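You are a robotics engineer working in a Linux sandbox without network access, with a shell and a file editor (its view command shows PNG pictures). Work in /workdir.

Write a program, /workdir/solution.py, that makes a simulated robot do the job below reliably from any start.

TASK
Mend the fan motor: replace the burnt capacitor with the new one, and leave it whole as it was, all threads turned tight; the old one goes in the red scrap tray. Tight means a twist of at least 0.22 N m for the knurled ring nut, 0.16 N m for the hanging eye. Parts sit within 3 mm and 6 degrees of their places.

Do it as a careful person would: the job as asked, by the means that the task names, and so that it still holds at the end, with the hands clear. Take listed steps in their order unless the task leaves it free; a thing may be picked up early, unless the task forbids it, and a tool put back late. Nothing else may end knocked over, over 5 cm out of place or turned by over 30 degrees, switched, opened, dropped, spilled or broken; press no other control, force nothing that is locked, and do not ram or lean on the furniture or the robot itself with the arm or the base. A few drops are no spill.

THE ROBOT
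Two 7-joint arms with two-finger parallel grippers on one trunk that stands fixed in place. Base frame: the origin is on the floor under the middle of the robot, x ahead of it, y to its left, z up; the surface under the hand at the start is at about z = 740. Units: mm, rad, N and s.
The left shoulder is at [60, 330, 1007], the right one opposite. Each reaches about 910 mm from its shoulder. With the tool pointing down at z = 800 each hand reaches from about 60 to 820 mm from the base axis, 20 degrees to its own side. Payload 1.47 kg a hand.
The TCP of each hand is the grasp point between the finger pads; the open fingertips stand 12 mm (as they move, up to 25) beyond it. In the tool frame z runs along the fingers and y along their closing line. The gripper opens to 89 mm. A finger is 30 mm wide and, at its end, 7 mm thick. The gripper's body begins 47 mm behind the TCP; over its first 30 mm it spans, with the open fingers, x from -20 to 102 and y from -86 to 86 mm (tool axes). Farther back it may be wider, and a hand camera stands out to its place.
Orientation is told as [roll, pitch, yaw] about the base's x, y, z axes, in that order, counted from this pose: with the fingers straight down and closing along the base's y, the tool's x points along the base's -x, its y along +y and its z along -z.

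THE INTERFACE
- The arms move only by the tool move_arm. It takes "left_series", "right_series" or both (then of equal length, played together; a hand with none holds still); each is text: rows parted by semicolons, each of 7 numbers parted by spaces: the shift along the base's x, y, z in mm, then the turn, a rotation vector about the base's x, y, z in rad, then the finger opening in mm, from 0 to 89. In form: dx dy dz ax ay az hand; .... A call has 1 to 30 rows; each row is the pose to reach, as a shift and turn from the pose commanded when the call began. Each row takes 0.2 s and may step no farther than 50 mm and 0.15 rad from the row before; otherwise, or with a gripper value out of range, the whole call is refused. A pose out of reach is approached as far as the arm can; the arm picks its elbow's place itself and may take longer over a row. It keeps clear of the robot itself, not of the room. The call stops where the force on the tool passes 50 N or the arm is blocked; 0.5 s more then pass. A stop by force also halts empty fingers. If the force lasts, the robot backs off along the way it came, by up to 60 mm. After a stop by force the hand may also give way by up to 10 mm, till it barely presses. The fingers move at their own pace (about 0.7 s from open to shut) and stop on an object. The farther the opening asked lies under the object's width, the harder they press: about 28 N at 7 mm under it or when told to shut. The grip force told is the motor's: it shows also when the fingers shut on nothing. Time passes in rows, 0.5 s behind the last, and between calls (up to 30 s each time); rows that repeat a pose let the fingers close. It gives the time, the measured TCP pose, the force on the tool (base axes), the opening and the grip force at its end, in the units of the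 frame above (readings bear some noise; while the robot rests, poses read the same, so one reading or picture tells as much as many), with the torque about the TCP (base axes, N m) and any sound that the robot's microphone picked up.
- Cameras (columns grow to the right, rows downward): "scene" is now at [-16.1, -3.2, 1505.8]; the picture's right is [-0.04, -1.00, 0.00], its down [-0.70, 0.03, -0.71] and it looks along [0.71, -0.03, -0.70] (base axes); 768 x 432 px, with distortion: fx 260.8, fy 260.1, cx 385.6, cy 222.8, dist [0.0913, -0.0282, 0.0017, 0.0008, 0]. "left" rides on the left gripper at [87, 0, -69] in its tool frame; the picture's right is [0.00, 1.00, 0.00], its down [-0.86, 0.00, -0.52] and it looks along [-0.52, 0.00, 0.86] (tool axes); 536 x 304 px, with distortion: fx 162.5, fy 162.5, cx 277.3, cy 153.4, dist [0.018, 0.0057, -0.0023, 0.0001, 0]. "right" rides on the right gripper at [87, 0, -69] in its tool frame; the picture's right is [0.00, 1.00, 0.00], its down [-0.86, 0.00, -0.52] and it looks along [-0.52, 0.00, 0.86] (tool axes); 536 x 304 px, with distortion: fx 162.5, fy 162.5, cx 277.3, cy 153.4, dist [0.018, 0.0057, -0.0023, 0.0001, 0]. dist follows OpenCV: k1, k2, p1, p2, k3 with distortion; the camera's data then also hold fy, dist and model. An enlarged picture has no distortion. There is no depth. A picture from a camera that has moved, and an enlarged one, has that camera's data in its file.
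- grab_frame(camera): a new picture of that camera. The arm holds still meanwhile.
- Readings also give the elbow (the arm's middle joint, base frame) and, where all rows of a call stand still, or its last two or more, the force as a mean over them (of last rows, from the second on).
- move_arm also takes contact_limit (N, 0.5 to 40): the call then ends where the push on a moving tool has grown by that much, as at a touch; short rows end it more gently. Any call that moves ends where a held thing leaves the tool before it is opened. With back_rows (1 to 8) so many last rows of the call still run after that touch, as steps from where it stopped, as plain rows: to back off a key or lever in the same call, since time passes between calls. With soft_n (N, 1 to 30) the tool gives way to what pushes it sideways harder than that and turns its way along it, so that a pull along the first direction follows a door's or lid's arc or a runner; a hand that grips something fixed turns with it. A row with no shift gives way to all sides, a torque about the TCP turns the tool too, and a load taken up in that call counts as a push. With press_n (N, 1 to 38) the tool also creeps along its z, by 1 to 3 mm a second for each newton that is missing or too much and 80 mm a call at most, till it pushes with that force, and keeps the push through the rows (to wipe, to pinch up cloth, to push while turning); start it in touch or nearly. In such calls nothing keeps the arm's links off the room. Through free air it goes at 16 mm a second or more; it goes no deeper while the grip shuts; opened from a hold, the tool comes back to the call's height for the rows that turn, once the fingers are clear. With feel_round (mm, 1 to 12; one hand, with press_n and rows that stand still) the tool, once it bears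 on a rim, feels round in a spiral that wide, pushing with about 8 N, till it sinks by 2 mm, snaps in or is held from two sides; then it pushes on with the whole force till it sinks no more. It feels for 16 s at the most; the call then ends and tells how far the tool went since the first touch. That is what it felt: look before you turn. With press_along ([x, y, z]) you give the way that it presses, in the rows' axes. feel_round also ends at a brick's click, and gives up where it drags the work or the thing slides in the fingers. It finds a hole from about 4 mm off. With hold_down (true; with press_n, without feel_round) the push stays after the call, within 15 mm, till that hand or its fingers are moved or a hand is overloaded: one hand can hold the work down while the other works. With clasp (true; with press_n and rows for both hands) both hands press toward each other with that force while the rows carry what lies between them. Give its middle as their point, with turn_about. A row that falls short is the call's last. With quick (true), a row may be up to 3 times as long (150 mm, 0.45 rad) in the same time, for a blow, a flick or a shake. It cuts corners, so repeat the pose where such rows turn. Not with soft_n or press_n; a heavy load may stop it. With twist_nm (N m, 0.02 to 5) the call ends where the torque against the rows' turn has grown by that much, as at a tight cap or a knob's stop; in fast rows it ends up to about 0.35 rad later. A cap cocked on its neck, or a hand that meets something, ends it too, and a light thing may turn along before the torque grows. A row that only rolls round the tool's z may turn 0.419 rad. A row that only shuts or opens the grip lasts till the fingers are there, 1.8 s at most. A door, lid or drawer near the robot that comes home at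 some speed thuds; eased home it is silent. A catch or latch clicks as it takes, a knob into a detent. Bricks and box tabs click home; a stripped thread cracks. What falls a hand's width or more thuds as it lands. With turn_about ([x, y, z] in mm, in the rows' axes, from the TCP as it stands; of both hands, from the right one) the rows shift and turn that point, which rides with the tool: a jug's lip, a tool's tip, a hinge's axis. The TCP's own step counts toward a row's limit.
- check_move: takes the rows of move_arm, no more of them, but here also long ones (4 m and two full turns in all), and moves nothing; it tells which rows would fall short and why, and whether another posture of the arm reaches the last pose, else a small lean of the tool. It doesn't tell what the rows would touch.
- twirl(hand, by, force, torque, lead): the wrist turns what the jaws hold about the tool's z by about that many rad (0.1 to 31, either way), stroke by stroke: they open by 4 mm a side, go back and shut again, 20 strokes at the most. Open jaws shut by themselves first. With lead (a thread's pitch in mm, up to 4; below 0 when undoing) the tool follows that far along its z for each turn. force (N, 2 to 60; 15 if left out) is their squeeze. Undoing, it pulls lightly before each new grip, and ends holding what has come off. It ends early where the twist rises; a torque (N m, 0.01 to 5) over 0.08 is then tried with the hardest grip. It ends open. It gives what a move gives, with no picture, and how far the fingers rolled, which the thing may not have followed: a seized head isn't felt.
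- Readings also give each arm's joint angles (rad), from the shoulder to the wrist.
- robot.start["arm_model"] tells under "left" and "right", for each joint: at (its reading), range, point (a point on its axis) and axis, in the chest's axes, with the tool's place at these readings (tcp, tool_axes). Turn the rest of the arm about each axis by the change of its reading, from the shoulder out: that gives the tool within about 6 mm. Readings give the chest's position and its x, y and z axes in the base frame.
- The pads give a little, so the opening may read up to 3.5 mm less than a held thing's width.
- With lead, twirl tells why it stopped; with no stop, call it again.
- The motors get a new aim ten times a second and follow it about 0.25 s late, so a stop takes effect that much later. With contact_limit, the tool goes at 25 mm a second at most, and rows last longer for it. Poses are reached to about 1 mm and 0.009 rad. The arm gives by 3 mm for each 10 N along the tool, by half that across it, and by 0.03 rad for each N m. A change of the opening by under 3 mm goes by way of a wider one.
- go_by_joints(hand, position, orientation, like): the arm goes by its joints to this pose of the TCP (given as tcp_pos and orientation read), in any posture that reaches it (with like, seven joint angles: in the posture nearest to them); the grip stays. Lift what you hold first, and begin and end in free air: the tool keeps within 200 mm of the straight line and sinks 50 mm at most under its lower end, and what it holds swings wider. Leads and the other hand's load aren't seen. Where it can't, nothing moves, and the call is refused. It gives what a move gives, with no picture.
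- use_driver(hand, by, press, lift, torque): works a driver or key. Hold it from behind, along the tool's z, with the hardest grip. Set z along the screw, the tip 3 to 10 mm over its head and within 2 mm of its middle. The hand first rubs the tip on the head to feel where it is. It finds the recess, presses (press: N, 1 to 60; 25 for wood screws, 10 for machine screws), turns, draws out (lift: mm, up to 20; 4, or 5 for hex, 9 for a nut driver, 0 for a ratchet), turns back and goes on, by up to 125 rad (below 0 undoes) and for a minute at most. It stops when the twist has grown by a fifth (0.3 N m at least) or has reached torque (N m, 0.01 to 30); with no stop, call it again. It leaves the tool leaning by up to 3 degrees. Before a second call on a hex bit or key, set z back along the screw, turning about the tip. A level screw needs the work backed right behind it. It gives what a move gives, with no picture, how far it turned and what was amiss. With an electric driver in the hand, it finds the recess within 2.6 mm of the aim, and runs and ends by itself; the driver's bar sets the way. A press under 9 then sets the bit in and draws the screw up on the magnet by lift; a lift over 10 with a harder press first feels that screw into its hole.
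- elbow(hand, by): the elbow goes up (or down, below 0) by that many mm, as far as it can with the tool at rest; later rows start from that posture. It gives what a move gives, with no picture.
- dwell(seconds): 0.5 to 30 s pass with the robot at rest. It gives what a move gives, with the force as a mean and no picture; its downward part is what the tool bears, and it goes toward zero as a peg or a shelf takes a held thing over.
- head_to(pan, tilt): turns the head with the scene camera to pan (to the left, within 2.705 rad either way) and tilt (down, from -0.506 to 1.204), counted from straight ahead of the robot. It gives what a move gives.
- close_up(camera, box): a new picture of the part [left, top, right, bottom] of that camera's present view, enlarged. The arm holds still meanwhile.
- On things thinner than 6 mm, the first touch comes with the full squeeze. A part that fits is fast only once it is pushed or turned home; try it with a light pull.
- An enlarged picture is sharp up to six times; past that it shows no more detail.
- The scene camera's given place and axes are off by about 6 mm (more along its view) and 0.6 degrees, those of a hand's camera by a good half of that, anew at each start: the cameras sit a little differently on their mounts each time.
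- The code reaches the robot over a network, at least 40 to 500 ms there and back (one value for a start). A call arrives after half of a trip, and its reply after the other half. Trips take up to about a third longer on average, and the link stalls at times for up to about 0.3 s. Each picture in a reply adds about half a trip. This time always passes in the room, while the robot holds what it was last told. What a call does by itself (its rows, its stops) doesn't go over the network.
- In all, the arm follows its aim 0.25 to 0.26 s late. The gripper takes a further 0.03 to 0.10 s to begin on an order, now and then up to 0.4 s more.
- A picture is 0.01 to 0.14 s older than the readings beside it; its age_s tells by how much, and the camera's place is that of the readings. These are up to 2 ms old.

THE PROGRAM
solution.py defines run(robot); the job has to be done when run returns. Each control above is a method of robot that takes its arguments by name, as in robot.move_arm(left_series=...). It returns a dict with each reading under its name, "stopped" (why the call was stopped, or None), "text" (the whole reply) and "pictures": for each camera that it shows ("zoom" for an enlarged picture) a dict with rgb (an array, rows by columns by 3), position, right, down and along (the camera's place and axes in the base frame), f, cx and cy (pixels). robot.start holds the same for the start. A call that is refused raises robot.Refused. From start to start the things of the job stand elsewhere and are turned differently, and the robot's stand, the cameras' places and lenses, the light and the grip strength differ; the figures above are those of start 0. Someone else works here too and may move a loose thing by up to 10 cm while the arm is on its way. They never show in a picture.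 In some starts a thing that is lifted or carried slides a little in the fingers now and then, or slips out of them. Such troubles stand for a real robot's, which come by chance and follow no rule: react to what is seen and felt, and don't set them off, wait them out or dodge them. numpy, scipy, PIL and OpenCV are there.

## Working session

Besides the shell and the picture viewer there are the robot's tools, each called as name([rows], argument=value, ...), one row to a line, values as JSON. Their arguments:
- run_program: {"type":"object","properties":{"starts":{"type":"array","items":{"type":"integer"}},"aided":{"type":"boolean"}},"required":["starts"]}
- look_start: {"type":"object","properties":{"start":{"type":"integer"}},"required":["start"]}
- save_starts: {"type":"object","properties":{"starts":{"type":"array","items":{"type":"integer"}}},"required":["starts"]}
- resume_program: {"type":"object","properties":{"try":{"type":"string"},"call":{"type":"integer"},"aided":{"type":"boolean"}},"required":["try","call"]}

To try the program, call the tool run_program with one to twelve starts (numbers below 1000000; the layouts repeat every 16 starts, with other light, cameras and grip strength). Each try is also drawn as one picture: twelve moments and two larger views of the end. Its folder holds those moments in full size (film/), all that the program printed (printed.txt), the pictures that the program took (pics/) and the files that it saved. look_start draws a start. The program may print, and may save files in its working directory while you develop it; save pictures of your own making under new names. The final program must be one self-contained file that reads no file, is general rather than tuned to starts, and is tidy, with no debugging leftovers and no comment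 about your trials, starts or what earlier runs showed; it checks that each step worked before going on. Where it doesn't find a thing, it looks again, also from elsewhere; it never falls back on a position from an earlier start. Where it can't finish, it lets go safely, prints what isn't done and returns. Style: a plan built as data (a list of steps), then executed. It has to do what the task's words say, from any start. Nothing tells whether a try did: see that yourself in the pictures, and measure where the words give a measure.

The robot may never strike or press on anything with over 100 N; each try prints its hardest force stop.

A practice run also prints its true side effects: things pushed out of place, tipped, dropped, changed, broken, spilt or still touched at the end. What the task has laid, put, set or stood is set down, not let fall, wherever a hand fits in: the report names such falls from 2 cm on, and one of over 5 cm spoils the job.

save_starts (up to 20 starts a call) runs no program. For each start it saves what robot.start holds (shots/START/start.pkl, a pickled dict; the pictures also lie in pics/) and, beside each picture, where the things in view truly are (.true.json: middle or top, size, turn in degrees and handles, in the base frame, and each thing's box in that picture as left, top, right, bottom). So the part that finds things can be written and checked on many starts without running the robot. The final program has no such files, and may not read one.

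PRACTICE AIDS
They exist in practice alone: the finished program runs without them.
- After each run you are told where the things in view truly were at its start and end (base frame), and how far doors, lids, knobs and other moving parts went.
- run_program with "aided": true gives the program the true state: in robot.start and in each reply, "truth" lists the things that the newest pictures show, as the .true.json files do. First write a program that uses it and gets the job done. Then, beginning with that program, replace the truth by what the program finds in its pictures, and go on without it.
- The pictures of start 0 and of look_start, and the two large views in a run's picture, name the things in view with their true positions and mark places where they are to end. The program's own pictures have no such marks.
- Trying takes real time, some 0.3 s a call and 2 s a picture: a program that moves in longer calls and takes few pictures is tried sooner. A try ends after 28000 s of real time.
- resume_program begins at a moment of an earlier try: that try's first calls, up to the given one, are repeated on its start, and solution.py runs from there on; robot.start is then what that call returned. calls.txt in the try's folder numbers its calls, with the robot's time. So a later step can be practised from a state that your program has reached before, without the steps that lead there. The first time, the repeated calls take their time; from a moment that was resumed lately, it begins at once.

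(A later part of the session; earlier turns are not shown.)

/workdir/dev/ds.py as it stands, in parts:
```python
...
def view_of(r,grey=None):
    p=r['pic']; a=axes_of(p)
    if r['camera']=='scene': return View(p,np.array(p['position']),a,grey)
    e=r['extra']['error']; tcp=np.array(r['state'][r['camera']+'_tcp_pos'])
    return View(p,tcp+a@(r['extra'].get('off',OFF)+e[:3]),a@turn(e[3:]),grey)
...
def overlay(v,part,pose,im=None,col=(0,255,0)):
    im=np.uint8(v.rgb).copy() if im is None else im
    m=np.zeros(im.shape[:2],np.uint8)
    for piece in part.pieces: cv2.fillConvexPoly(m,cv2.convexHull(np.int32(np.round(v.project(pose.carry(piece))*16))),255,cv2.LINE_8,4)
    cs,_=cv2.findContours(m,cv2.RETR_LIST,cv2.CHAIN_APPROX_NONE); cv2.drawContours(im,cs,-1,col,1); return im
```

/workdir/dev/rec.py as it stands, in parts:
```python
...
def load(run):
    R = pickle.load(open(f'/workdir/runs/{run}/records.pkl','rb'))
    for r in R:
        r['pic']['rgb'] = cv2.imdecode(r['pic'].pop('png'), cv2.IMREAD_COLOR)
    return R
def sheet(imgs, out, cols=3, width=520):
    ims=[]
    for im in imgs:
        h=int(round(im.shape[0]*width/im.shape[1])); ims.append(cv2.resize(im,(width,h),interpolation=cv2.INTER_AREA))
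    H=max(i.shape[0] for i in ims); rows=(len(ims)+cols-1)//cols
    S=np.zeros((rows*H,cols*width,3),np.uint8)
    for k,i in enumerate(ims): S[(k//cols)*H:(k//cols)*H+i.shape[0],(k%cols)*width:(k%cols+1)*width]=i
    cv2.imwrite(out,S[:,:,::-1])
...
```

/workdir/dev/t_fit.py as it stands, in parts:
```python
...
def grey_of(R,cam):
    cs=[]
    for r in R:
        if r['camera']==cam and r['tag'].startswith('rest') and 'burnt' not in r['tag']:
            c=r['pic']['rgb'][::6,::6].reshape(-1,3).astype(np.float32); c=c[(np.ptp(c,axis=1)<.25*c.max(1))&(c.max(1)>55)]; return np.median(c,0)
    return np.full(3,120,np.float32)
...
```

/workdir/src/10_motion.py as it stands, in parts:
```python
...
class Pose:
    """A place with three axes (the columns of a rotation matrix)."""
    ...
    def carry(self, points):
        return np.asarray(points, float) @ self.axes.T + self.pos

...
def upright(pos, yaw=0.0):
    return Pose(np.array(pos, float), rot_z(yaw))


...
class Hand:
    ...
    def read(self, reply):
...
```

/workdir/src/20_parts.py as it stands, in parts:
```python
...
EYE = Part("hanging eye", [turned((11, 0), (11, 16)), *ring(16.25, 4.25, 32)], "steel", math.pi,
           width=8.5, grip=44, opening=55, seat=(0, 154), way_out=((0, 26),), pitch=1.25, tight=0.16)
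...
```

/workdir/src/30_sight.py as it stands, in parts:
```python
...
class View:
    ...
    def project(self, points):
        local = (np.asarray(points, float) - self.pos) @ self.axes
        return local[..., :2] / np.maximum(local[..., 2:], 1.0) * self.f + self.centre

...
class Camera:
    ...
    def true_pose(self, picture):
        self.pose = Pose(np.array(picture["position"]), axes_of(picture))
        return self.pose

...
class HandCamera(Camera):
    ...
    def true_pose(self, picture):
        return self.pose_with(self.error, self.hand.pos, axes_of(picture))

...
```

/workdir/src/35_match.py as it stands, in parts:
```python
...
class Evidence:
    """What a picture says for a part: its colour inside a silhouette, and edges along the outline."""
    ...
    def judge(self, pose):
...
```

```bash
cd /workdir; cat src/50_job.py
```

```text
# ---------------------------------------------------------------- the work

REST = np.array([270.0, 540.0, 1150.0])
TRAVEL_GAP = 16.0


def upper_corners(values):
    """The indices of the corners of the upper hull of evenly spaced values."""
    corners = []
    for k, value in enumerate(values):
        while len(corners) > 1:
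            a, b = corners[-2:]
            if values[b] > values[a] + (value - values[a]) * (b - a) / (k - a) + 1:
                break
            corners.pop()
        corners.append(k)
    return corners


def ball(middle, radius):
    return np.asarray(middle) + radius * np.vstack([np.eye(3), -np.eye(3)])


@dataclass(frozen=True)
class Grasp:
    hand: Hand
    tool: Pose      # in the part's frame
    width: float
    opening: float


class Job:
    def __init__(self, robot):
        self.robot = robot
        self.left, self.right = Hand(robot, "left"), Hand(robot, "right")
        self.head = Camera(robot, "scene")
        self.cameras = {hand: HandCamera(robot, hand) for hand in (self.left, self.right)}
        self.bench = Bench()
        self.seated = {EYE, NUT, CANOPY, CLIP, OLD}
        self.working = None

    # ------------------------------------------------------------ getting about

    def rest_pose(self, hand):
        pos = REST * [1, hand.sign, 1]
        return tool_pose(pos, hand.bearing(pos) + math.pi + np.clip(hand.wrist_roll, -2.0, 2.0))

    def rest(self):
        """Takes the working hand up and aside."""
        if self.working:
            self.travel(self.working, self.rest_pose(self.working))
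            self.working = None

    def travel(self, hand, goal):
        """Takes a hand to a pose, over whatever stands in the way."""
        if self.working is not hand:
            self.rest()
            self.working = hand
        way, _ = hand.way_to(goal)
        poses, outline = [way(t) for t in np.linspace(0, 1, 31)], hand.outline()
        lifts = np.maximum(self.bench.overlap(np.array([pose.carry(outline) for pose in poses]), 14) + TRAVEL_GAP, 0)
        stops = [poses[k].shifted(lifts[k] * UP) for k in upper_corners(lifts) if 0 < k < 30 or lifts[k] > 3]
        for stop in stops + [goal]:
            arrived = hand.go(stop)
            if hand.stopped:
                hand.stay(4)
                raise Trouble(f"the {hand.side} hand was stopped on its way")
        if not arrived:
            raise Trouble(f"the {hand.side} hand cannot reach its goal")

    def fits(self, hand, tool, opening, margin, skip=()):
        return hand.reaches(tool) and self.bench.overlap(tool.carry(hand_points(opening)), margin, skip) < -0.5

    # ------------------------------------------------------------ looking

    def survey(self):
        for hand in (self.left, self.right):
            hand.go(self.rest_pose(hand))
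        self.robot.head_to(pan=0.0, tilt=0.8)
        self.head.look()
        view = self.head.look(block((260, 1050), (-480, 620), (self.bench.level,)))
        self.head.learn_grey(view, self.bench.cells()[20:130:3, 60:220:3].reshape(-1, 3))
        self.bench.chart(view)
        self.place_seated()
        self.first_guess(view)

    def place_seated(self):
        self.bench.poses.update({part: self.bench.seat(part) for part in self.seated})

    def measure_motor(self):
        hand, camera, bench = self.left, self.cameras[self.left], self.bench
        hand.grip = 89.0
        sightings, views = [], []
        for roll, lean in ((-2.4, 0.0), (-1.6, -0.3), (-0.8, 0.0), (0.0, 0.4), (0.8, 0.0), (1.6, 0.3), (2.4, 0.0)):
            foot = bench.motor.pos
            inward = unit((hand.shoulder - foot) * [1, 1, 0])
            tool = tool_pose(foot + 240 * UP + 45 * inward, hand.bearing(foot) + math.pi + roll, lean)
            self.travel(hand, tool.shifted(-tool.axes[:, 2] * [120, 120, 0]))
            view = camera.look(turned((95 if sightings else 130, VENT_HEIGHT)) + foot)
            pixels, middle = find_vents(view, foot, bench.level + VENT_HEIGHT)
            if middle is not None:
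                sightings.append((camera.picture, hand.pos, pixels))
                bench.motor = upright([*middle, bench.level])
                self.place_seated()
        if len(sightings) < 5:
            raise Trouble("the motor's vents are not in sight")
        foot = calibrate(camera, sightings, bench.motor.pos)
        bench.motor, bench.level = upright(foot), foot[2]
        self.place_seated()

    def aim_at(self, hand, part, pose):
        return self.cameras[hand].look(ball(pose.carry(part.height / 2 * UP), max(part.radius, part.height / 2) + 18))

    def viewpoint(self, target, distance, skip=()):
        """A hand and a pose of it from which its camera looks at a point."""
        for hand in sorted((self.left, self.right), key=lambda h: h is not self.working):
            mount = self.cameras[hand].mount
            for lean, swing in itertools.product((0.0, 0.3, 0.55), sorted(np.arange(-6, 6) * math.pi / 6, key=abs)):
                tool = tool_pose([0, 0, 0], hand.pose.yaw + swing, lean)
                tool = tool.shifted(target - (tool @ mount).carry(distance * UP))
                sight = np.linspace(target + 3 * UP, (tool @ mount).pos, 20)
                if self.fits(hand, tool.shifted(-TRAVEL_GAP * UP), 89, 14) and self.bench.overlap(sight, 10, skip) < 15:
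                    return hand, tool
        raise Trouble("no hand can look there")

    def locate(self, part):
        target = self.bench.poses[part].carry(part.height / 2 * UP)
        hand, tool = self.viewpoint(target, 220, [part])
        hand.grip = 89.0
        self.travel(hand, tool)
        self.see_resting(hand, part, wide=True)

    # ------------------------------------------------------------ on the table

    def plain_grasps(self, hand, part):
        """The grasps with which a part goes on to the motor, the deeper ones first."""
        yaws = sorted(np.arange(0, 2 * math.pi - 0.01, part.period), key=lambda yaw: abs(wrap(yaw)))
        return [Grasp(hand, tool_pose((part.grip + less) * UP, yaw), part.width, part.opening)
                for less in ((0, 5) if part.seat[0] else (0,)) for yaw in yaws]

    def any_grasps(self, part):
        for lean, hand in itertools.product((0.0, 0.2, -0.2, 0.4, -0.4), (self.left, self.right)):
            for yaw in np.arange(0, 2 * math.pi - 0.01, min(part.period, math.pi if part is EYE else math.pi / 2)):
                width = np.ptp(part.points @ rot_z(yaw)[:, 1]) if part.seat[0] else part.width
                tip = max(part.grip - 24, 15 * math.sin(abs(lean)) + 1.5)
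                tool = tool_pose(tip * UP, yaw, lean)
                yield Grasp(hand, tool.shifted(-24 * tool.axes[:, 2]), width, width + 24)

    def choose(self, part, grasps, pose=None):
        pose, grasps = pose or self.bench.poses[part], list(grasps)
        for margin in (12, 4):
            for grasp in grasps:
                if self.fits(grasp.hand, pose @ grasp.tool, grasp.opening, margin, [part]):
                    return grasp

    def close_on(self, hand, part, width, pose):
        hand.set_grip(0.0)
        if not width - 4.5 < hand.opening < width + 2.5:
            raise Trouble(f"the fingers missed the {part.name}")
        hand.load, hand.load_width = part, width
        hand.hold = hand.pose.inverse() @ pose
        hand.hold.pos[1] = 0.0
        self.bench.poses.pop(part, None)

    def let_go(self, hand, pose):
        part, hand.load = hand.load, None
        self.bench.poses[part] = pose
        hand.set_grip(max(hand.load_width + 14, part.opening if part is EYE else 0))

    def pick(self, part, grasp):
        hand, bench = grasp.hand, self.bench
        hand.grip = grasp.opening
        for _ in range(3):
            before = bench.poses[part]
            tool = before @ grasp.tool
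            self.travel(hand, tool.shifted((before.pos[2] + part.height + 58 - tool.pos[2]) * UP))
            self.see_resting(hand, part)
            if np.linalg.norm(bench.poses[part].pos - before.pos) < 8:
                break
        pose = bench.poses[part]
        tool = pose @ grasp.tool
        above = tool.shifted((pose.pos[2] + part.height + 28 - tool.pos[2]) * UP)
        hand.go(above)
        hand.settle(above)
        if not hand.go(tool, step=5, contact_limit=8) and hand.pos[2] > tool.pos[2] + 2:
            raise Trouble(f"the fingers met something beside the {part.name}")
        hand.settle(tool)
        self.close_on(hand, part, grasp.width, pose)
        hand.shift(22 * UP, step=8)
        self.see_held(hand, "lifted")

    def set_down(self, hand, pose):
        part, tool = hand.load, pose @ hand.hold.inverse()
        self.travel(hand, tool.shifted(20 * UP))
        self.see_held(hand, "before down")
        if not hand.lower(26):
            raise Trouble(f"the {part.name} found nothing to stand on")
        self.let_go(hand, pose.shifted((hand.pos - tool.pos) * [1, 1, 0]))

    def spot_for(self, hand, near, taker):
        """A free place for the held part near a point, from where the taker can pick it up."""
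        part, bench = hand.load, self.bench
        cells = bench.cells()[::3, ::3][bench.room()[::3, ::3] > part.radius + 55]
        yaw = (hand.pose @ hand.hold).yaw
        for cell in cells[np.argsort(np.linalg.norm(cells[:, :2] - near[:2], axis=1))]:
            if all(260 < np.linalg.norm((cell - h.shoulder)[:2]) < 640 for h in (hand, taker)):
                for swing in sorted(np.arange(-6, 6) * math.pi / 6, key=abs):
                    pose = upright(cell, yaw + swing)
                    grasps = [g for g in self.plain_grasps(taker, part) if abs(taker.roll_for(pose @ g.tool)) < 2.5]
                    if self.fits(hand, pose @ hand.hold.inverse(), part.opening + 10, 15) and self.choose(part, grasps, pose):
                        return pose
        raise Trouble(f"there is no room for the {part.name}")

    def park(self):
        self.set_down(self.left, self.spot_for(self.left, self.bench.motor.pos, self.left))

    def fetch(self, part, hand):
        """Gets a part into a hand, by way of a better place on the table if need be."""
        for _ in range(3):
            grasp = self.choose(part, self.plain_grasps(hand, part))
            if grasp:
                return self.pick(part, grasp)
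            grasp = self.choose(part, self.any_grasps(part))
            if not grasp:
                break
            near = self.bench.poses[part].pos
            self.pick(part, grasp)
            self.set_down(grasp.hand, self.spot_for(grasp.hand, near, hand))
        raise Trouble(f"the {part.name} is out of reach")

    def tray_place(self, hand, hold):
        tray = self.bench.poses[TRAY]
        for lean, inward in itertools.product((0.0, 0.2, 0.4), (0, 15)):
            for yaw in sorted(tray.yaw + np.arange(4) * math.pi / 2, key=lambda yaw: abs(wrap(yaw - hand.pose.yaw))):
                pose = upright(tray.pos + TRAY_FLOOR * UP + inward * unit((hand.shoulder - tray.pos) * [1, 1, 0]), yaw)
                outward = np.cross(tray.pos - hand.shoulder, UP)
                pose = Pose(pose.pos + 12 * lean * UP, turn(lean * unit(outward)) @ pose.axes)
                if self.fits(hand, pose @ hold.inverse(), OLD.opening, 10, [TRAY, OLD]):
                    return lean, pose
        return math.inf, None

    def scrap(self):
        hold = tool_pose(OLD.grip * UP, 0).inverse()
        hand = min((self.left, self.right), key=lambda h: self.tray_place(h, hold)[0])
        if hand is not self.left:
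            self.set_down(self.left, self.spot_for(self.left, (self.bench.poses[TRAY].pos + self.bench.motor.pos) / 2, hand))
            self.fetch(OLD, hand)
        _, pose = self.tray_place(hand, hand.hold)
        self.travel(hand, (pose @ hand.hold.inverse()).shifted(90 * UP))
        self.see_resting(hand, TRAY)
        _, pose = self.tray_place(hand, hand.hold)
        self.set_down(hand, pose)
        hand.shift(90 * UP)
        self.see_resting(hand, OLD)

    # ------------------------------------------------------------ on the motor

    def way_out(self, part):
        inward = unit((self.left.shoulder - self.bench.motor.pos) * [1, 1, 0])
        return [aside * inward + up * UP for aside, up in part.way_out]

    def approach(self, part, yaw):
        """Brings the open fingers round a part on the motor."""
        hand = self.left
        hand.grip = part.opening
        seat = self.bench.poses[part]
        tool = tool_pose(seat.pos + part.grip * UP, yaw)
        above = tool.shifted((part.height - part.grip + 32) * UP)
        self.travel(hand, above)
        hand.settle(above)
        if not hand.go(tool, step=5, contact_limit=8):
            raise Trouble(f"the fingers met something beside the {part.name}")
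        hand.settle(tool)
        return tool

    def lift_out(self, part, tool):
        hand = self.left
        self.seated.discard(part)
        for offset in self.way_out(part):
            hand.go(Pose(tool.pos + offset, hand.pose.axes), step=10)
            if hand.stopped:
                hand.stay(4)
                raise Trouble(f"the {part.name} does not come off")
        self.see_held(hand, "out")

    def comes_up(self, hand):
        """Tries a light pull; tells whether the held part follows."""
        height = hand.pos[2]
        hand.shift(6 * UP, step=2, contact_limit=6)
        return hand.pos[2] > height + 3

    def regrip(self, hand, part, pos, direction):
        """Opens, rolls back as far as the wrist allows and grips the part on the shaft again."""
        back = -direction * part.period * math.floor((direction * hand.wrist_roll + ROLL_LIMIT + 0.1) / part.period)
        yaw = hand.pose.yaw + back
        hand.load = None
        hand.set_grip(part.opening)
        hand.roll(back)
        hand.settle(tool_pose(pos, yaw), tries=2)
        self.close_on(hand, part, part.width, upright(pos - part.grip * UP, yaw))

    def unscrew(self, part):
        hand, pose = self.left, self.bench.poses[part]
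        if part is EYE:
            self.see_seated(EYE)
            pose = self.bench.poses[part]
        yaws = pose.yaw + np.arange(0, 2 * math.pi, part.period)
        rolls = np.array([hand.roll_for(tool_pose(pose.pos, yaw)) for yaw in yaws])
        tool = self.approach(part, yaws[np.argmin(np.where(rolls < -ROLL_LIMIT, math.inf, rolls))])
        self.close_on(hand, part, part.width, upright(pose.pos, tool.yaw))
        pos = tool.pos
        for _ in range(16):
            angle = ROLL_LIMIT - hand.wrist_roll
            rise = part.pitch * angle / (2 * math.pi)
            hand.roll(angle, rise, soft_n=2)
            pos = pos + rise * UP
            if self.comes_up(hand):
                return self.lift_out(part, tool)
            self.regrip(hand, part, pos, 1)
        raise Trouble(f"the {part.name} does not come off")

    def pull_off(self, part):
        hand = self.left
        if part is CLIP:
            self.see_seated(CLIP)
        pose = self.bench.poses[part]
        tool = self.approach(part, pose.yaw if part.seat[0] else hand.bearing(pose.pos) + math.pi - 2.0)
        self.close_on(hand, part, part.width, pose)
        hand.shift(9 * UP, step=1.5)
        self.lift_out(part, tool)

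    def bring_over(self, part):
        """Brings the held part over its seat and gives the tool's pose for the part seated."""
        hand, seat = self.left, self.bench.seat(part)
        goals = [seat.spun(k * part.period) @ hand.hold.inverse() for k in range(round(2 * math.pi / part.period))]
        if part.pitch:
            goal = max((g for g in goals if hand.roll_for(g) < ROLL_LIMIT), key=hand.roll_for)
        elif part is CANOPY:
            goal = goals[0]
        else:
            goal = min(goals, key=lambda g: abs(wrap(g.yaw - seat.yaw)))
        offsets = self.way_out(part)[::-1]
        self.travel(hand, goal.shifted(offsets[0] + 6 * UP))
        self.see_held(hand, "over")
        for offset in offsets:
            hand.go(goal.shifted(offset), step=6, contact_limit=5)
        hand.settle(goal.shifted(offsets[-1]), within=0.4)
        return goal

    def press_home(self, part, force):
        """Presses on a part's top with the fingertips; gives how far it stands over its seat."""
        hand = self.left
        opening = 0.0 if part is EYE else 8.0 if part.seat[0] else 22.0
        top = self.bench.seat(part).pos + (part.height + fingertip(opening)) * UP
        hand.go(Pose(top + 12 * UP, hand.pose.axes))
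        hand.set_grip(opening)
        hand.lower(20)
        hand.stay(6, press_n=force)
        excess = hand.pos[2] - top[2]
        hand.shift(20 * UP)
        return excess

    def plug_in(self, part):
        hand = self.left
        self.fetch(part, hand)
        goal = self.bring_over(part)
        hand.lower(hand.pos[2] - goal.pos[2] + 3)
        force = 6 if part is CANOPY else 18
        hand.stay(10, press_n=force, soft_n=3)
        self.see_held(hand, "in")
        self.let_go(hand, self.bench.seat(part))
        excess = self.press_home(part, force)
        self.note("excess", part.name, excess)
        if abs(excess) > 2:
            raise Trouble(f"the {part.name} is not home")
        self.seated.add(part)

    def screw_on(self, part):
        hand = self.left
        self.fetch(part, hand)
        goal = self.bring_over(part)
        hand.lower(hand.pos[2] - goal.pos[2])
        self.see_held(hand, "in")
        lowest = self.bench.seat(part).pos + (part.grip + 1.5) * UP
        for stroke in range(18):
            hand.roll(-ROLL_LIMIT - hand.wrist_roll, step=0.3, press_n=4, soft_n=2, twist_nm=0.1)
            if hand.stopped:
                break
            if stroke == 0 and part is NUT or stroke == 1 and part is EYE:
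                self.note("caught", not self.comes_up(hand))
            self.regrip(hand, part, np.array([*lowest[:2], max(hand.pos[2], lowest[2])]), -1)
        twists = []
        for _ in range(24):
            if hand.wrist_roll < -ROLL_LIMIT:
                self.regrip(hand, part, lowest, -1)
            hand.roll(-0.05, rest=3)
            twists.append(hand.twist)
            if hand.twist > 0.55 or np.mean(twists[-3:]) > 1.5 * part.tight:
                break
        self.note("twists", part.name, twists)
        self.let_go(hand, self.bench.seat(part).spun(hand.pose.yaw - self.bench.motor.yaw))
        self.note("excess", part.name, self.press_home(part, 4))
        self.seated.add(part)


PLAN = [
    (Job.survey,), (Job.measure_motor,),
    (Job.unscrew, EYE), (Job.park,), (Job.unscrew, NUT), (Job.park,),
    (Job.pull_off, CANOPY), (Job.park,), (Job.pull_off, CLIP), (Job.park,),
    (Job.pull_off, OLD), (Job.scrap,), (Job.locate, NEW), (Job.plug_in, NEW), (Job.plug_in, CLIP), (Job.plug_in, CANOPY),
    (Job.screw_on, NUT), (Job.screw_on, EYE), (Job.rest,),
]
```

```bash
cd /workdir; cat dev/aided.py dev/log.py dev/ds.py dev/t_fit.py dev/rec.py dev/short.py; cat build.sh; nproc; free -g
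```

```text
TRUE = {EYE: 'hanging eye', NUT: 'knurled ring nut', CANOPY: 'canopy', CLIP: 'clip', OLD: 'burnt', NEW: 'new capacitor', TRAY: 'fan scrap tray'}
def true_entry(part):
    for k, t in LOG.truth.items():
        if TRUE[part] in k or (part is OLD and 'old' in k): return t
def true_pose(part):
    t = true_entry(part)
    pos = np.array(t['top']) - [0, 0, 4] if part is TRAY else np.array([*t['centre'][:2], t['foot_top_z'][0]])
    return upright(pos, math.radians(t['yaw'] + (180 if part is EYE else 90)))
class Aided(Job):
    def note(self, *a): LOG.say(*a)
    def first_guess(self, view):
        LOG.say('motor', self.bench.motor.pos)
        for part in (NEW, TRAY): self.bench.poses[part] = true_pose(part)
    def see_resting(self, hand, part, wide=False):
        guess = self.bench.poses[part]
        LOG.tag = 'rest ' + part.name; LOG.extra = dict(guess=(guess.pos, guess.axes), error=self.cameras[hand].error)
        self.aim_at(hand, part, guess)
        t = true_entry(part); pose = true_pose(part)
        LOG.say('rest', part.name, 'moved', np.round(pose.pos - guess.pos, 1), round(math.degrees(wrap(pose.yaw - guess.yaw))), t.get('tilt'))
        if np.linalg.norm(pose.pos - guess.pos) < 1.0 and part is not NEW: pose = Pose(guess.pos, guess.axes)
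        if part.period < 1: pose = Pose(pose.pos, guess.axes)
        self.bench.poses[part] = pose
        LOG.tag = ''
    def see_held(self, hand, when):
        part = hand.load; guess = hand.pose @ hand.hold
        LOG.tag = 'held ' + part.name; LOG.extra = dict(guess=(guess.pos, guess.axes), error=self.cameras[hand].error, when=when)
        self.aim_at(hand, part, guess)
        t = true_entry(part); mid = guess.carry(part.height / 2 * UP)
        LOG.say('held', part.name, when, 'off(tool)', np.round((t['centre'] - mid) @ hand.pose.axes, 1), 'tilt', t['tilt'])
        LOG.tag = ''
    def see_seated(self, part):
        hand = self.left; seat = self.bench.seat(part)
        hand.grip = 89.0
        self.travel(hand, tool_pose(self.bench.motor.pos + [-25, 8, 255 if part is EYE else 215], 0.5))
        LOG.tag = 'seat ' + part.name; LOG.extra = dict(guess=(seat.pos, seat.axes), error=self.cameras[hand].error)
        if part is EYE:
            self.aim_at(hand, part, seat); self.bench.poses[EYE] = seat.spun(true_pose(EYE).yaw)
        else:
            self.cameras[hand].look(turned((60, 80)) + self.bench.motor.pos)
        LOG.tag = ''

def run(robot):
    job = Aided(robot)
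    for step, *args in PLAN:
        LOG.say('=====', step.__name__, *[a.name for a in args]); LOG.tag = step.__name__
        try:
            step(job, *args)
        except Trouble as e:
            LOG.say('TROUBLE', e); print('TROUBLE in', step.__name__, *[a.name for a in args], ':', e)
            LOG.tag = 'trouble'; job.cameras[job.working].look(); job.head.look(ball(job.working.pos * [1, 1, 0] + [0, 0, 780], 250))
            LOG.say([(k, t.get('centre'), t.get('tilt')) for k, t in LOG.truth.items()])
            return
        if step is Job.measure_motor: LOG.say('motor', job.bench.motor.pos, job.cameras[job.left].error)
    print('done')

import pickle, traceback
class Logged:
    """Dev harness: logs every call to a file."""
    def __init__(self, robot):
        self._r = robot; self.start = robot.start; self.Refused = robot.Refused
        self._f = open('log.txt', 'w'); self._n = 0; self.truth = {}; self.records = []; self.last = robot.start
        self._note(robot.start)
    def _note(self, r):
        for t in r.get('truth', []) or []: self.truth[t['name']] = t
    def say(self, *a):
        print('   #', *a, file=self._f, flush=True)
    def __getattr__(self, name):
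        fn = getattr(self._r, name)
        def call(**kw):
            self._n += 1
            try: r = fn(**kw)
            except Exception as e:
                print(self._n, name, 'REFUSED', e, file=self._f, flush=True); raise
            s = 'right' if ('right_series' in kw or kw.get('hand') == 'right') else 'left'
            k2 = {k: v for k, v in kw.items() if not k.endswith('_series')}
            rows = kw.get(s + '_series', '').split(';')
            last = ' '.join(f'{float(v):.3g}' for v in rows[-1].split())
            if s + '_tcp_pos' in r:
                self.last = r
                print(f"{self._n} t={r['time']} {s[0]} {name if name != 'move_arm' else ''}[{len(rows)}: {last}]{k2 or ''} p={r[s+'_tcp_pos']} o={r[s+'_orientation']} F={r[s+'_wrist_force']} T={r[s+'_ft_torque']} op={r[s+'_opening']} j7={r[s+'_joint angles'][6]:.2f}",
                      ('STOP ' + r['stopped'][:90].replace('(left hand): ', '').replace('stopped in ', '').replace('the force on the tool ', '')[:48]) if r['stopped'] else '',
                      [l[:160] for l in r['text'].split('\n') if not l.startswith(('left', 'right', 'chest', 'head', 'time', 'stop'))] or '', file=self._f, flush=True)
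            else:
                print(self._n, name, last, k2, r['text'][:200] if name == 'check_move' else '', file=self._f, flush=True)
            if r.get('pictures'):
                self._note(r)
                for key, p in r['pictures'].items():
                    self.records.append(dict(n=self._n, tag=getattr(self, 'tag', ''), camera=kw.get('camera'), pic={k: v for k, v in p.items()}, truth=r.get('truth'), extra=getattr(self, 'extra', None),
                        state={k: v for k, v in self.last.items() if k.startswith(('left', 'right', 'time'))}))
            return r
        return call
    tag = ''; extra = None
    def close(self):
        self._f.close()
        for rec in self.records:
            rec['pic']['png'] = cv2.imencode('.png', rec['pic'].pop('rgb'))[1]
        pickle.dump(self.records, open('records.pkl', 'wb'))

_run = run
def run(robot):
    global LOG
    LOG = Logged(robot)
    try:
        _run(LOG)
    except Exception:
        LOG.say(traceback.format_exc()); print(traceback.format_exc()[-300:])
    finally:
        LOG.close()
import sys,json,glob,time; sys.path.insert(0,'/workdir/dev')
from rec import *
import pickle
for f in sorted(glob.glob('/workdir/src/*.py')): exec(open(f).read())
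PARTS={p.name:p for p in (EYE,NUT,CANOPY,CLIP,OLD,NEW,TRAY)}
TRUE = {EYE: 'hanging eye', NUT: 'knurled ring nut', CANOPY: 'canopy', CLIP: 'retaining clip', OLD: 'burnt capacitor', NEW: 'new capacitor', TRAY: 'fan scrap tray'}
class FakeRobot:
    def __init__(s,k): s.start=pickle.load(open(f'/workdir/shots/{k%16}/start.pkl','rb'))
OFF=np.array([[0,-0.8555,-0.5178],[1,0,0],[0,-0.5178,0.8555]]).T@[86.6,0,-69.3]
def start_of(run):
    return int(run.split('start')[1])
def mount_off(run,side):
    import os
    j=json.load(open(f'/workdir/runs/{run}/pics/000_{side}.json')); return j
def view_of(r,grey=None):
    p=r['pic']; a=axes_of(p)
    if r['camera']=='scene': return View(p,np.array(p['position']),a,grey)
    e=r['extra']['error']; tcp=np.array(r['state'][r['camera']+'_tcp_pos'])
    return View(p,tcp+a@(r['extra'].get('off',OFF)+e[:3]),a@turn(e[3:]),grey)
def tool_of(r):
    s=r['state']; c=r['camera']; return Pose(np.array(s[c+'_tcp_pos']),Rotation.from_euler('xyz',s[c+'_orientation']).as_matrix()@TOOL_DOWN)
def entry(r,part):
    for t in r['truth'] or []:
        if t['name']==TRUE[part]: return t
def true_pose(r,part):
    t=entry(r,part)
    if t is None: return None
    pos = np.array(t['top']) - [0, 0, 4] if part is TRAY else np.array([*t['centre'][:2], t['foot_top_z'][0]])
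    return upright(pos, math.radians(t['yaw'] + (180 if part is EYE else 90)))
def overlay(v,part,pose,im=None,col=(0,255,0)):
    im=np.uint8(v.rgb).copy() if im is None else im
    m=np.zeros(im.shape[:2],np.uint8)
    for piece in part.pieces: cv2.fillConvexPoly(m,cv2.convexHull(np.int32(np.round(v.project(pose.carry(piece))*16))),255,cv2.LINE_8,4)
    cs,_=cv2.findContours(m,cv2.RETR_LIST,cv2.CHAIN_APPROX_NONE); cv2.drawContours(im,cs,-1,col,1); return im
exec(open('/workdir/dev/ds.py').read())
rng=np.random.default_rng(0)
ims=[]
def grey_of(R,cam):
    cs=[]
    for r in R:
        if r['camera']==cam and r['tag'].startswith('rest') and 'burnt' not in r['tag']:
            c=r['pic']['rgb'][::6,::6].reshape(-1,3).astype(np.float32); c=c[(np.ptp(c,axis=1)<.25*c.max(1))&(c.max(1)>55)]; return np.median(c,0)
    return np.full(3,120,np.float32)
if __name__=='__main__':
  for run in sys.argv[1:]:
    R=load(run)
    for r in R:
        if not r['tag'].startswith('rest'): continue
        part=PARTS[r['tag'][5:]]; v=view_of(r,grey_of(R,r['camera'])); T=true_pose(r,part); g=Pose(*r['extra']['guess'])
        g=upright([*(g.pos[:2]+rng.uniform(-8,8,2)),g.pos[2]],g.yaw+rng.uniform(-.3,.3))
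        t=time.time()
        m=fit(v,part,[g.spun(a) for a in np.arange(0,part.period-0.01,math.pi/12)],16,SLIDE_AND_SPIN[:2 if part.period<1 else 3])
        dy=wrap((m.pose.yaw-T.yaw)*2*math.pi/part.period)*part.period/2/math.pi
        print(run[4:],r['camera'][0],'%-16s'%part.name,np.round((m.pose.pos-T.pos)@tool_of(r).axes,1)[:2],'%5.1f'%math.degrees(dy),'score %.2f outline %.2f fill %.2f  %.1fs'%(m.score,m.outline,m.fill,time.time()-t))
        ims.append(overlay(v,part,m.pose))
  sheet(ims,'/tmp/a.png',5,380)
import pickle, cv2, numpy as np, sys
def load(run):
    R = pickle.load(open(f'/workdir/runs/{run}/records.pkl','rb'))
    for r in R:
        r['pic']['rgb'] = cv2.imdecode(r['pic'].pop('png'), cv2.IMREAD_COLOR)
    return R
def sheet(imgs, out, cols=3, width=520):
    ims=[]
    for im in imgs:
        h=int(round(im.shape[0]*width/im.shape[1])); ims.append(cv2.resize(im,(width,h),interpolation=cv2.INTER_AREA))
    H=max(i.shape[0] for i in ims); rows=(len(ims)+cols-1)//cols
    S=np.zeros((rows*H,cols*width,3),np.uint8)
    for k,i in enumerate(ims): S[(k//cols)*H:(k//cols)*H+i.shape[0],(k%cols)*width:(k%cols+1)*width]=i
    cv2.imwrite(out,S[:,:,::-1])
if __name__=='__main__':
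    out=sys.argv[1]; cols=int(sys.argv[2]); width=int(sys.argv[3]); tags=sys.argv[4].split(',')
    ims=[]
    for run in sys.argv[5:]:
        for r in load(run):
            if r['tag'] in tags or tags==['*']: ims.append(r['pic']['rgb'])
    sheet(ims,out,cols,width); print(len(ims), ims[0].shape)
import sys,re
# compact view of a log: short.py file from to
f=sys.argv[1]; a=int(sys.argv[2]) if len(sys.argv)>2 else 0; b=int(sys.argv[3]) if len(sys.argv)>3 else 10**9
n=0
for l in open(f):
    m=re.match(r'(\d+) ',l)
    if m: n=int(m.group(1))
    if a<=n<=b:
        l=l.rstrip().replace(', ',',').replace("'",'').replace('contact_limit','cl').replace('changed by as much as was asked','cl')
        l=re.sub(r' o=\[([^,]*),([^,]*),([^\]]*)\]',lambda m:' yaw=%.2f'%float(m.group(3))+('' if abs(float(m.group(1)))+abs(float(m.group(2)))<0.02 else ' tilt=%s,%s'%(m.group(1),m.group(2))),l)
        l=re.sub(r' T=\[[^,]*,[^,]*,([^\]]*)\]',r' Tz=\1',l)
        l=re.sub(r'F=\[([^\]]*)\]',lambda m:'F='+','.join('%.0f'%float(v) for v in m.group(1).split(',')),l)
        print(l[:260])
#!/bin/bash
# build.sh [dev files...]: concatenates the sources and the given dev files into solution.py
cd /workdir; cat src/*.py "$@" > solution.py; python3 -m pyflakes solution.py 2>/dev/null | grep -v "LOG\|redefinition"; python3 -c "import ast;ast.parse(open('solution.py').read())"; wc -l solution.py
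2
               total        used        free      shared  buff/cache   available
Mem:               3           0           3           0           0           3
Swap:              0           0           0
```

```bash
cd /workdir; python3 dev/t_fit.py 015_start1 015_start3 015_start10 015_start14; ls runs | tail -20
```

```text
start1 l scrap tray       [-2.6 -0.3]   0.7 score 2.36 outline 0.43 fill 0.87  0.8s
start1 l burnt capacitor  [-1.  -0.4]   0.6 score -0.04 outline 0.40 fill 0.41  0.6s
start1 l new capacitor    [-0.3  1.6]   0.8 score 1.58 outline 0.43 fill 0.81  1.7s
start1 l new capacitor    [-0.2  0.2]   0.6 score 1.50 outline 0.44 fill 0.80  1.7s
start1 l new capacitor    [ 0.2 -0.3]   0.5 score 1.83 outline 0.43 fill 0.81  2.0s
start1 l clip             [-0.9  0.4]   0.4 score 1.12 outline 0.39 fill 0.84  0.7s
start1 l canopy           [-2.1  0.4]  -1.2 score 1.06 outline 0.40 fill 0.98  0.2s
start1 l knurled ring nut [-0.2  0.1]   5.0 score 1.58 outline 0.48 fill 0.89  0.2s
start1 l hanging eye      [2.9 3. ]  -5.5 score 0.04 outline 0.29 fill 0.50  1.2s
start3 r burnt capacitor  [ 0.1 -0.7]   0.1 score 0.93 outline 0.46 fill 0.66  0.9s
start3 r scrap tray       [0.2 0.5]   0.2 score 2.30 outline 0.45 fill 0.85  0.8s
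start3 r burnt capacitor  [ 0.  -0.7]   0.0 score -0.33 outline 0.40 fill 0.32  0.8s
start3 r new capacitor    [-0.3 -1.5]   2.2 score 1.57 outline 0.39 fill 0.81  1.8s
start3 l new capacitor    [-0.4  0.6]   0.6 score 1.60 outline 0.52 fill 0.83  1.7s
start3 l new capacitor    [-1.2  0.4]   0.7 score 0.75 outline 0.40 fill 0.53  2.2s
start3 l clip             [-0.8  0.3]  -0.1 score 1.44 outline 0.50 fill 0.86  0.9s
start3 l canopy           [-0.9  1.7]  -5.1 score 0.97 outline 0.33 fill 0.97  0.3s
start3 l knurled ring nut [-0.4 -0.2]   0.4 score 1.62 outline 0.55 fill 0.86  0.3s
start3 l hanging eye      [-1.7 -0.5]  -7.6 score 0.04 outline 0.29 fill 0.50  1.2s
start10 l scrap tray       [-1.5  0.3]   0.6 score 2.75 outline 0.44 fill 0.92  1.1s
start10 l burnt capacitor  [ 42.7 -11.5]  61.8 score -0.22 outline 0.00 fill 0.50  1.1s
start10 l new capacitor    [-0.4  0.9]   0.5 score 1.49 outline 0.36 fill 0.80  1.9s
start10 l new capacitor    [-0.1  0.5]  -0.2 score 1.80 outline 0.49 fill 0.82  1.9s
start10 l clip             [-0.6  0.5]   0.0 score 1.02 outline 0.38 fill 0.82  1.0s
start10 l canopy           [-1.4  0.2]   0.1 score 1.10 outline 0.43 fill 0.97  0.3s
start10 l knurled ring nut [-0.6  0.9]   1.7 score 1.56 outline 0.50 fill 0.86  0.3s
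start14 r burnt capacitor  [-2.   2.3]  -0.1 score 0.40 outline 0.48 fill 0.50  0.8s
012_start10
012_start11
012_start2
012_start3
012_start4
012_start5
012_start6
012_start7
012_start8
012_start9
013_start1
013_start3
013_start5
013_start6
014_start3
014_start6
015_start1
015_start10
015_start14
015_start3
```

View /tmp/a.png

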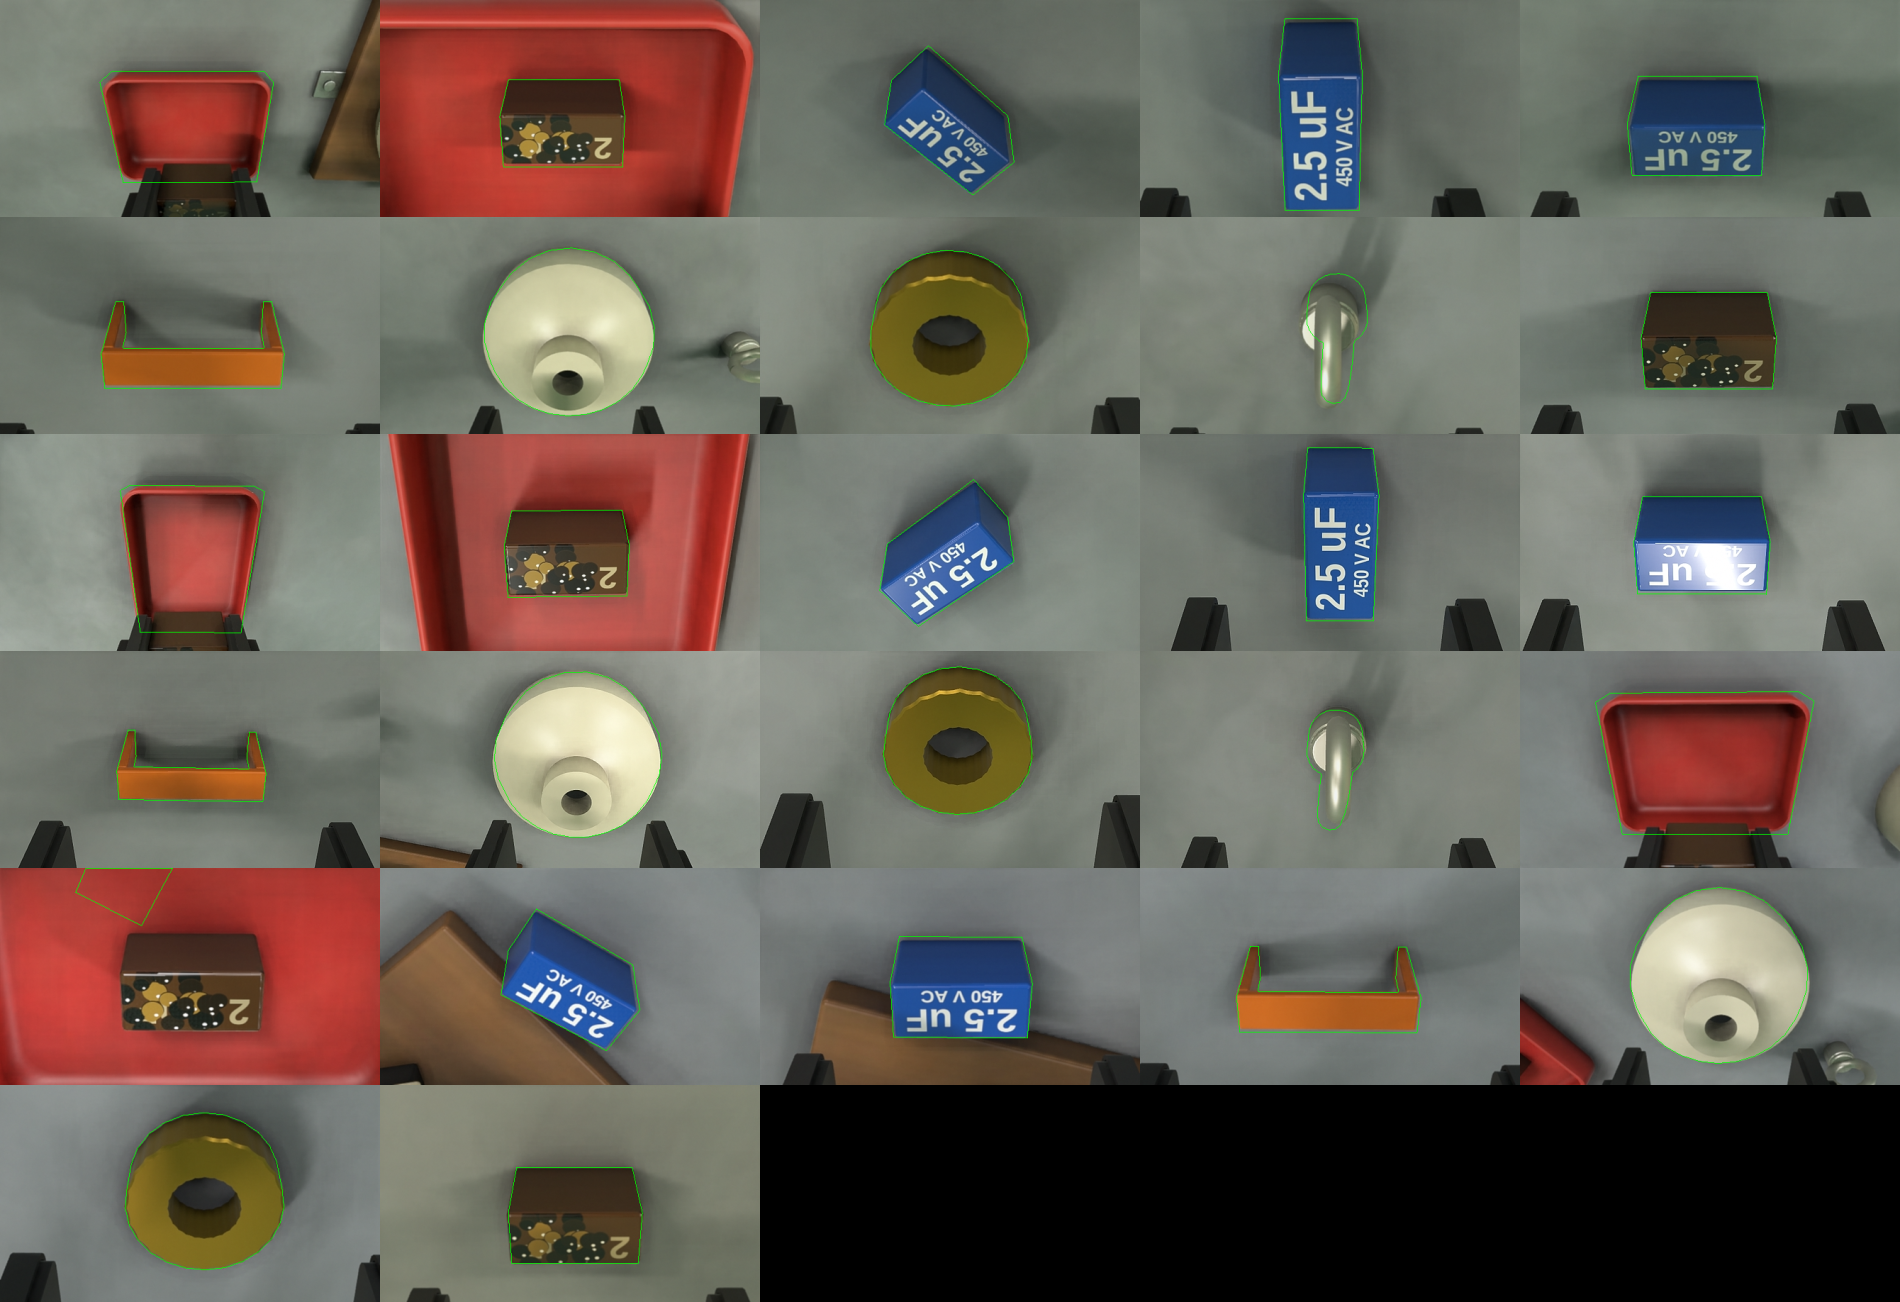

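```bash
cd /workdir; cat > dev/t_eye.py <<'E'
exec(open('/workdir/dev/t_fit.py').read().split("if __name__")[0])
for run in sys.argv[1:]:
    R=load(run)
    for r in R:
        if r['tag'] not in ('rest hanging eye','seat hanging eye'): continue
        v=view_of(r,grey_of(R,r['camera'])); g=Pose(*r['extra']['guess'])
        if r['tag'].startswith('seat'): g=upright(g.pos,true_pose(r,EYE).yaw)
        E=Evidence(v,EYE,g.pos); P=E.PAD
        m=E.judge(g); print(run,r['tag'],v.rgb.shape,E.scale,m.score,m.outline)
        rid=np.hypot(E.layers[P:-P,P:-P,1],E.layers[P:-P,P:-P,2])
        c=np.int32(v.project(g.carry(EYE.middle))); h=150; w=130
        cut=lambda im: im[max(c[1]-h,0):c[1]+h,max(c[0]-w,0):c[0]+w]
        ims+= [cut(np.uint8(v.rgb)),cut(overlay(v,EYE,g)),cut(np.uint8(255*rid)[...,None].repeat(3,2))]
sheet(ims,'/tmp/a.png',6,320)
E
python3 dev/t_eye.py 015_start1 015_start3 015_start10 015_start14
```

```text
015_start1 seat hanging eye (306, 536, 3) 3.833515688438318 -0.07771042 0.22015147
015_start1 rest hanging eye (306, 536, 3) 3.601820340153637 -0.10278416 0.16090375
015_start3 seat hanging eye (306, 536, 3) 3.704342977296023 -0.172703 0.16798393
015_start3 rest hanging eye (306, 536, 3) 3.421865640168374 -0.023381352 0.22940929
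015_start10 seat hanging eye (306, 536, 3) 3.9615972995787345 -0.25370955 0.12345513
015_start14 seat hanging eye (306, 536, 3) 3.8620946240971246 -0.06364456 0.22708103
```

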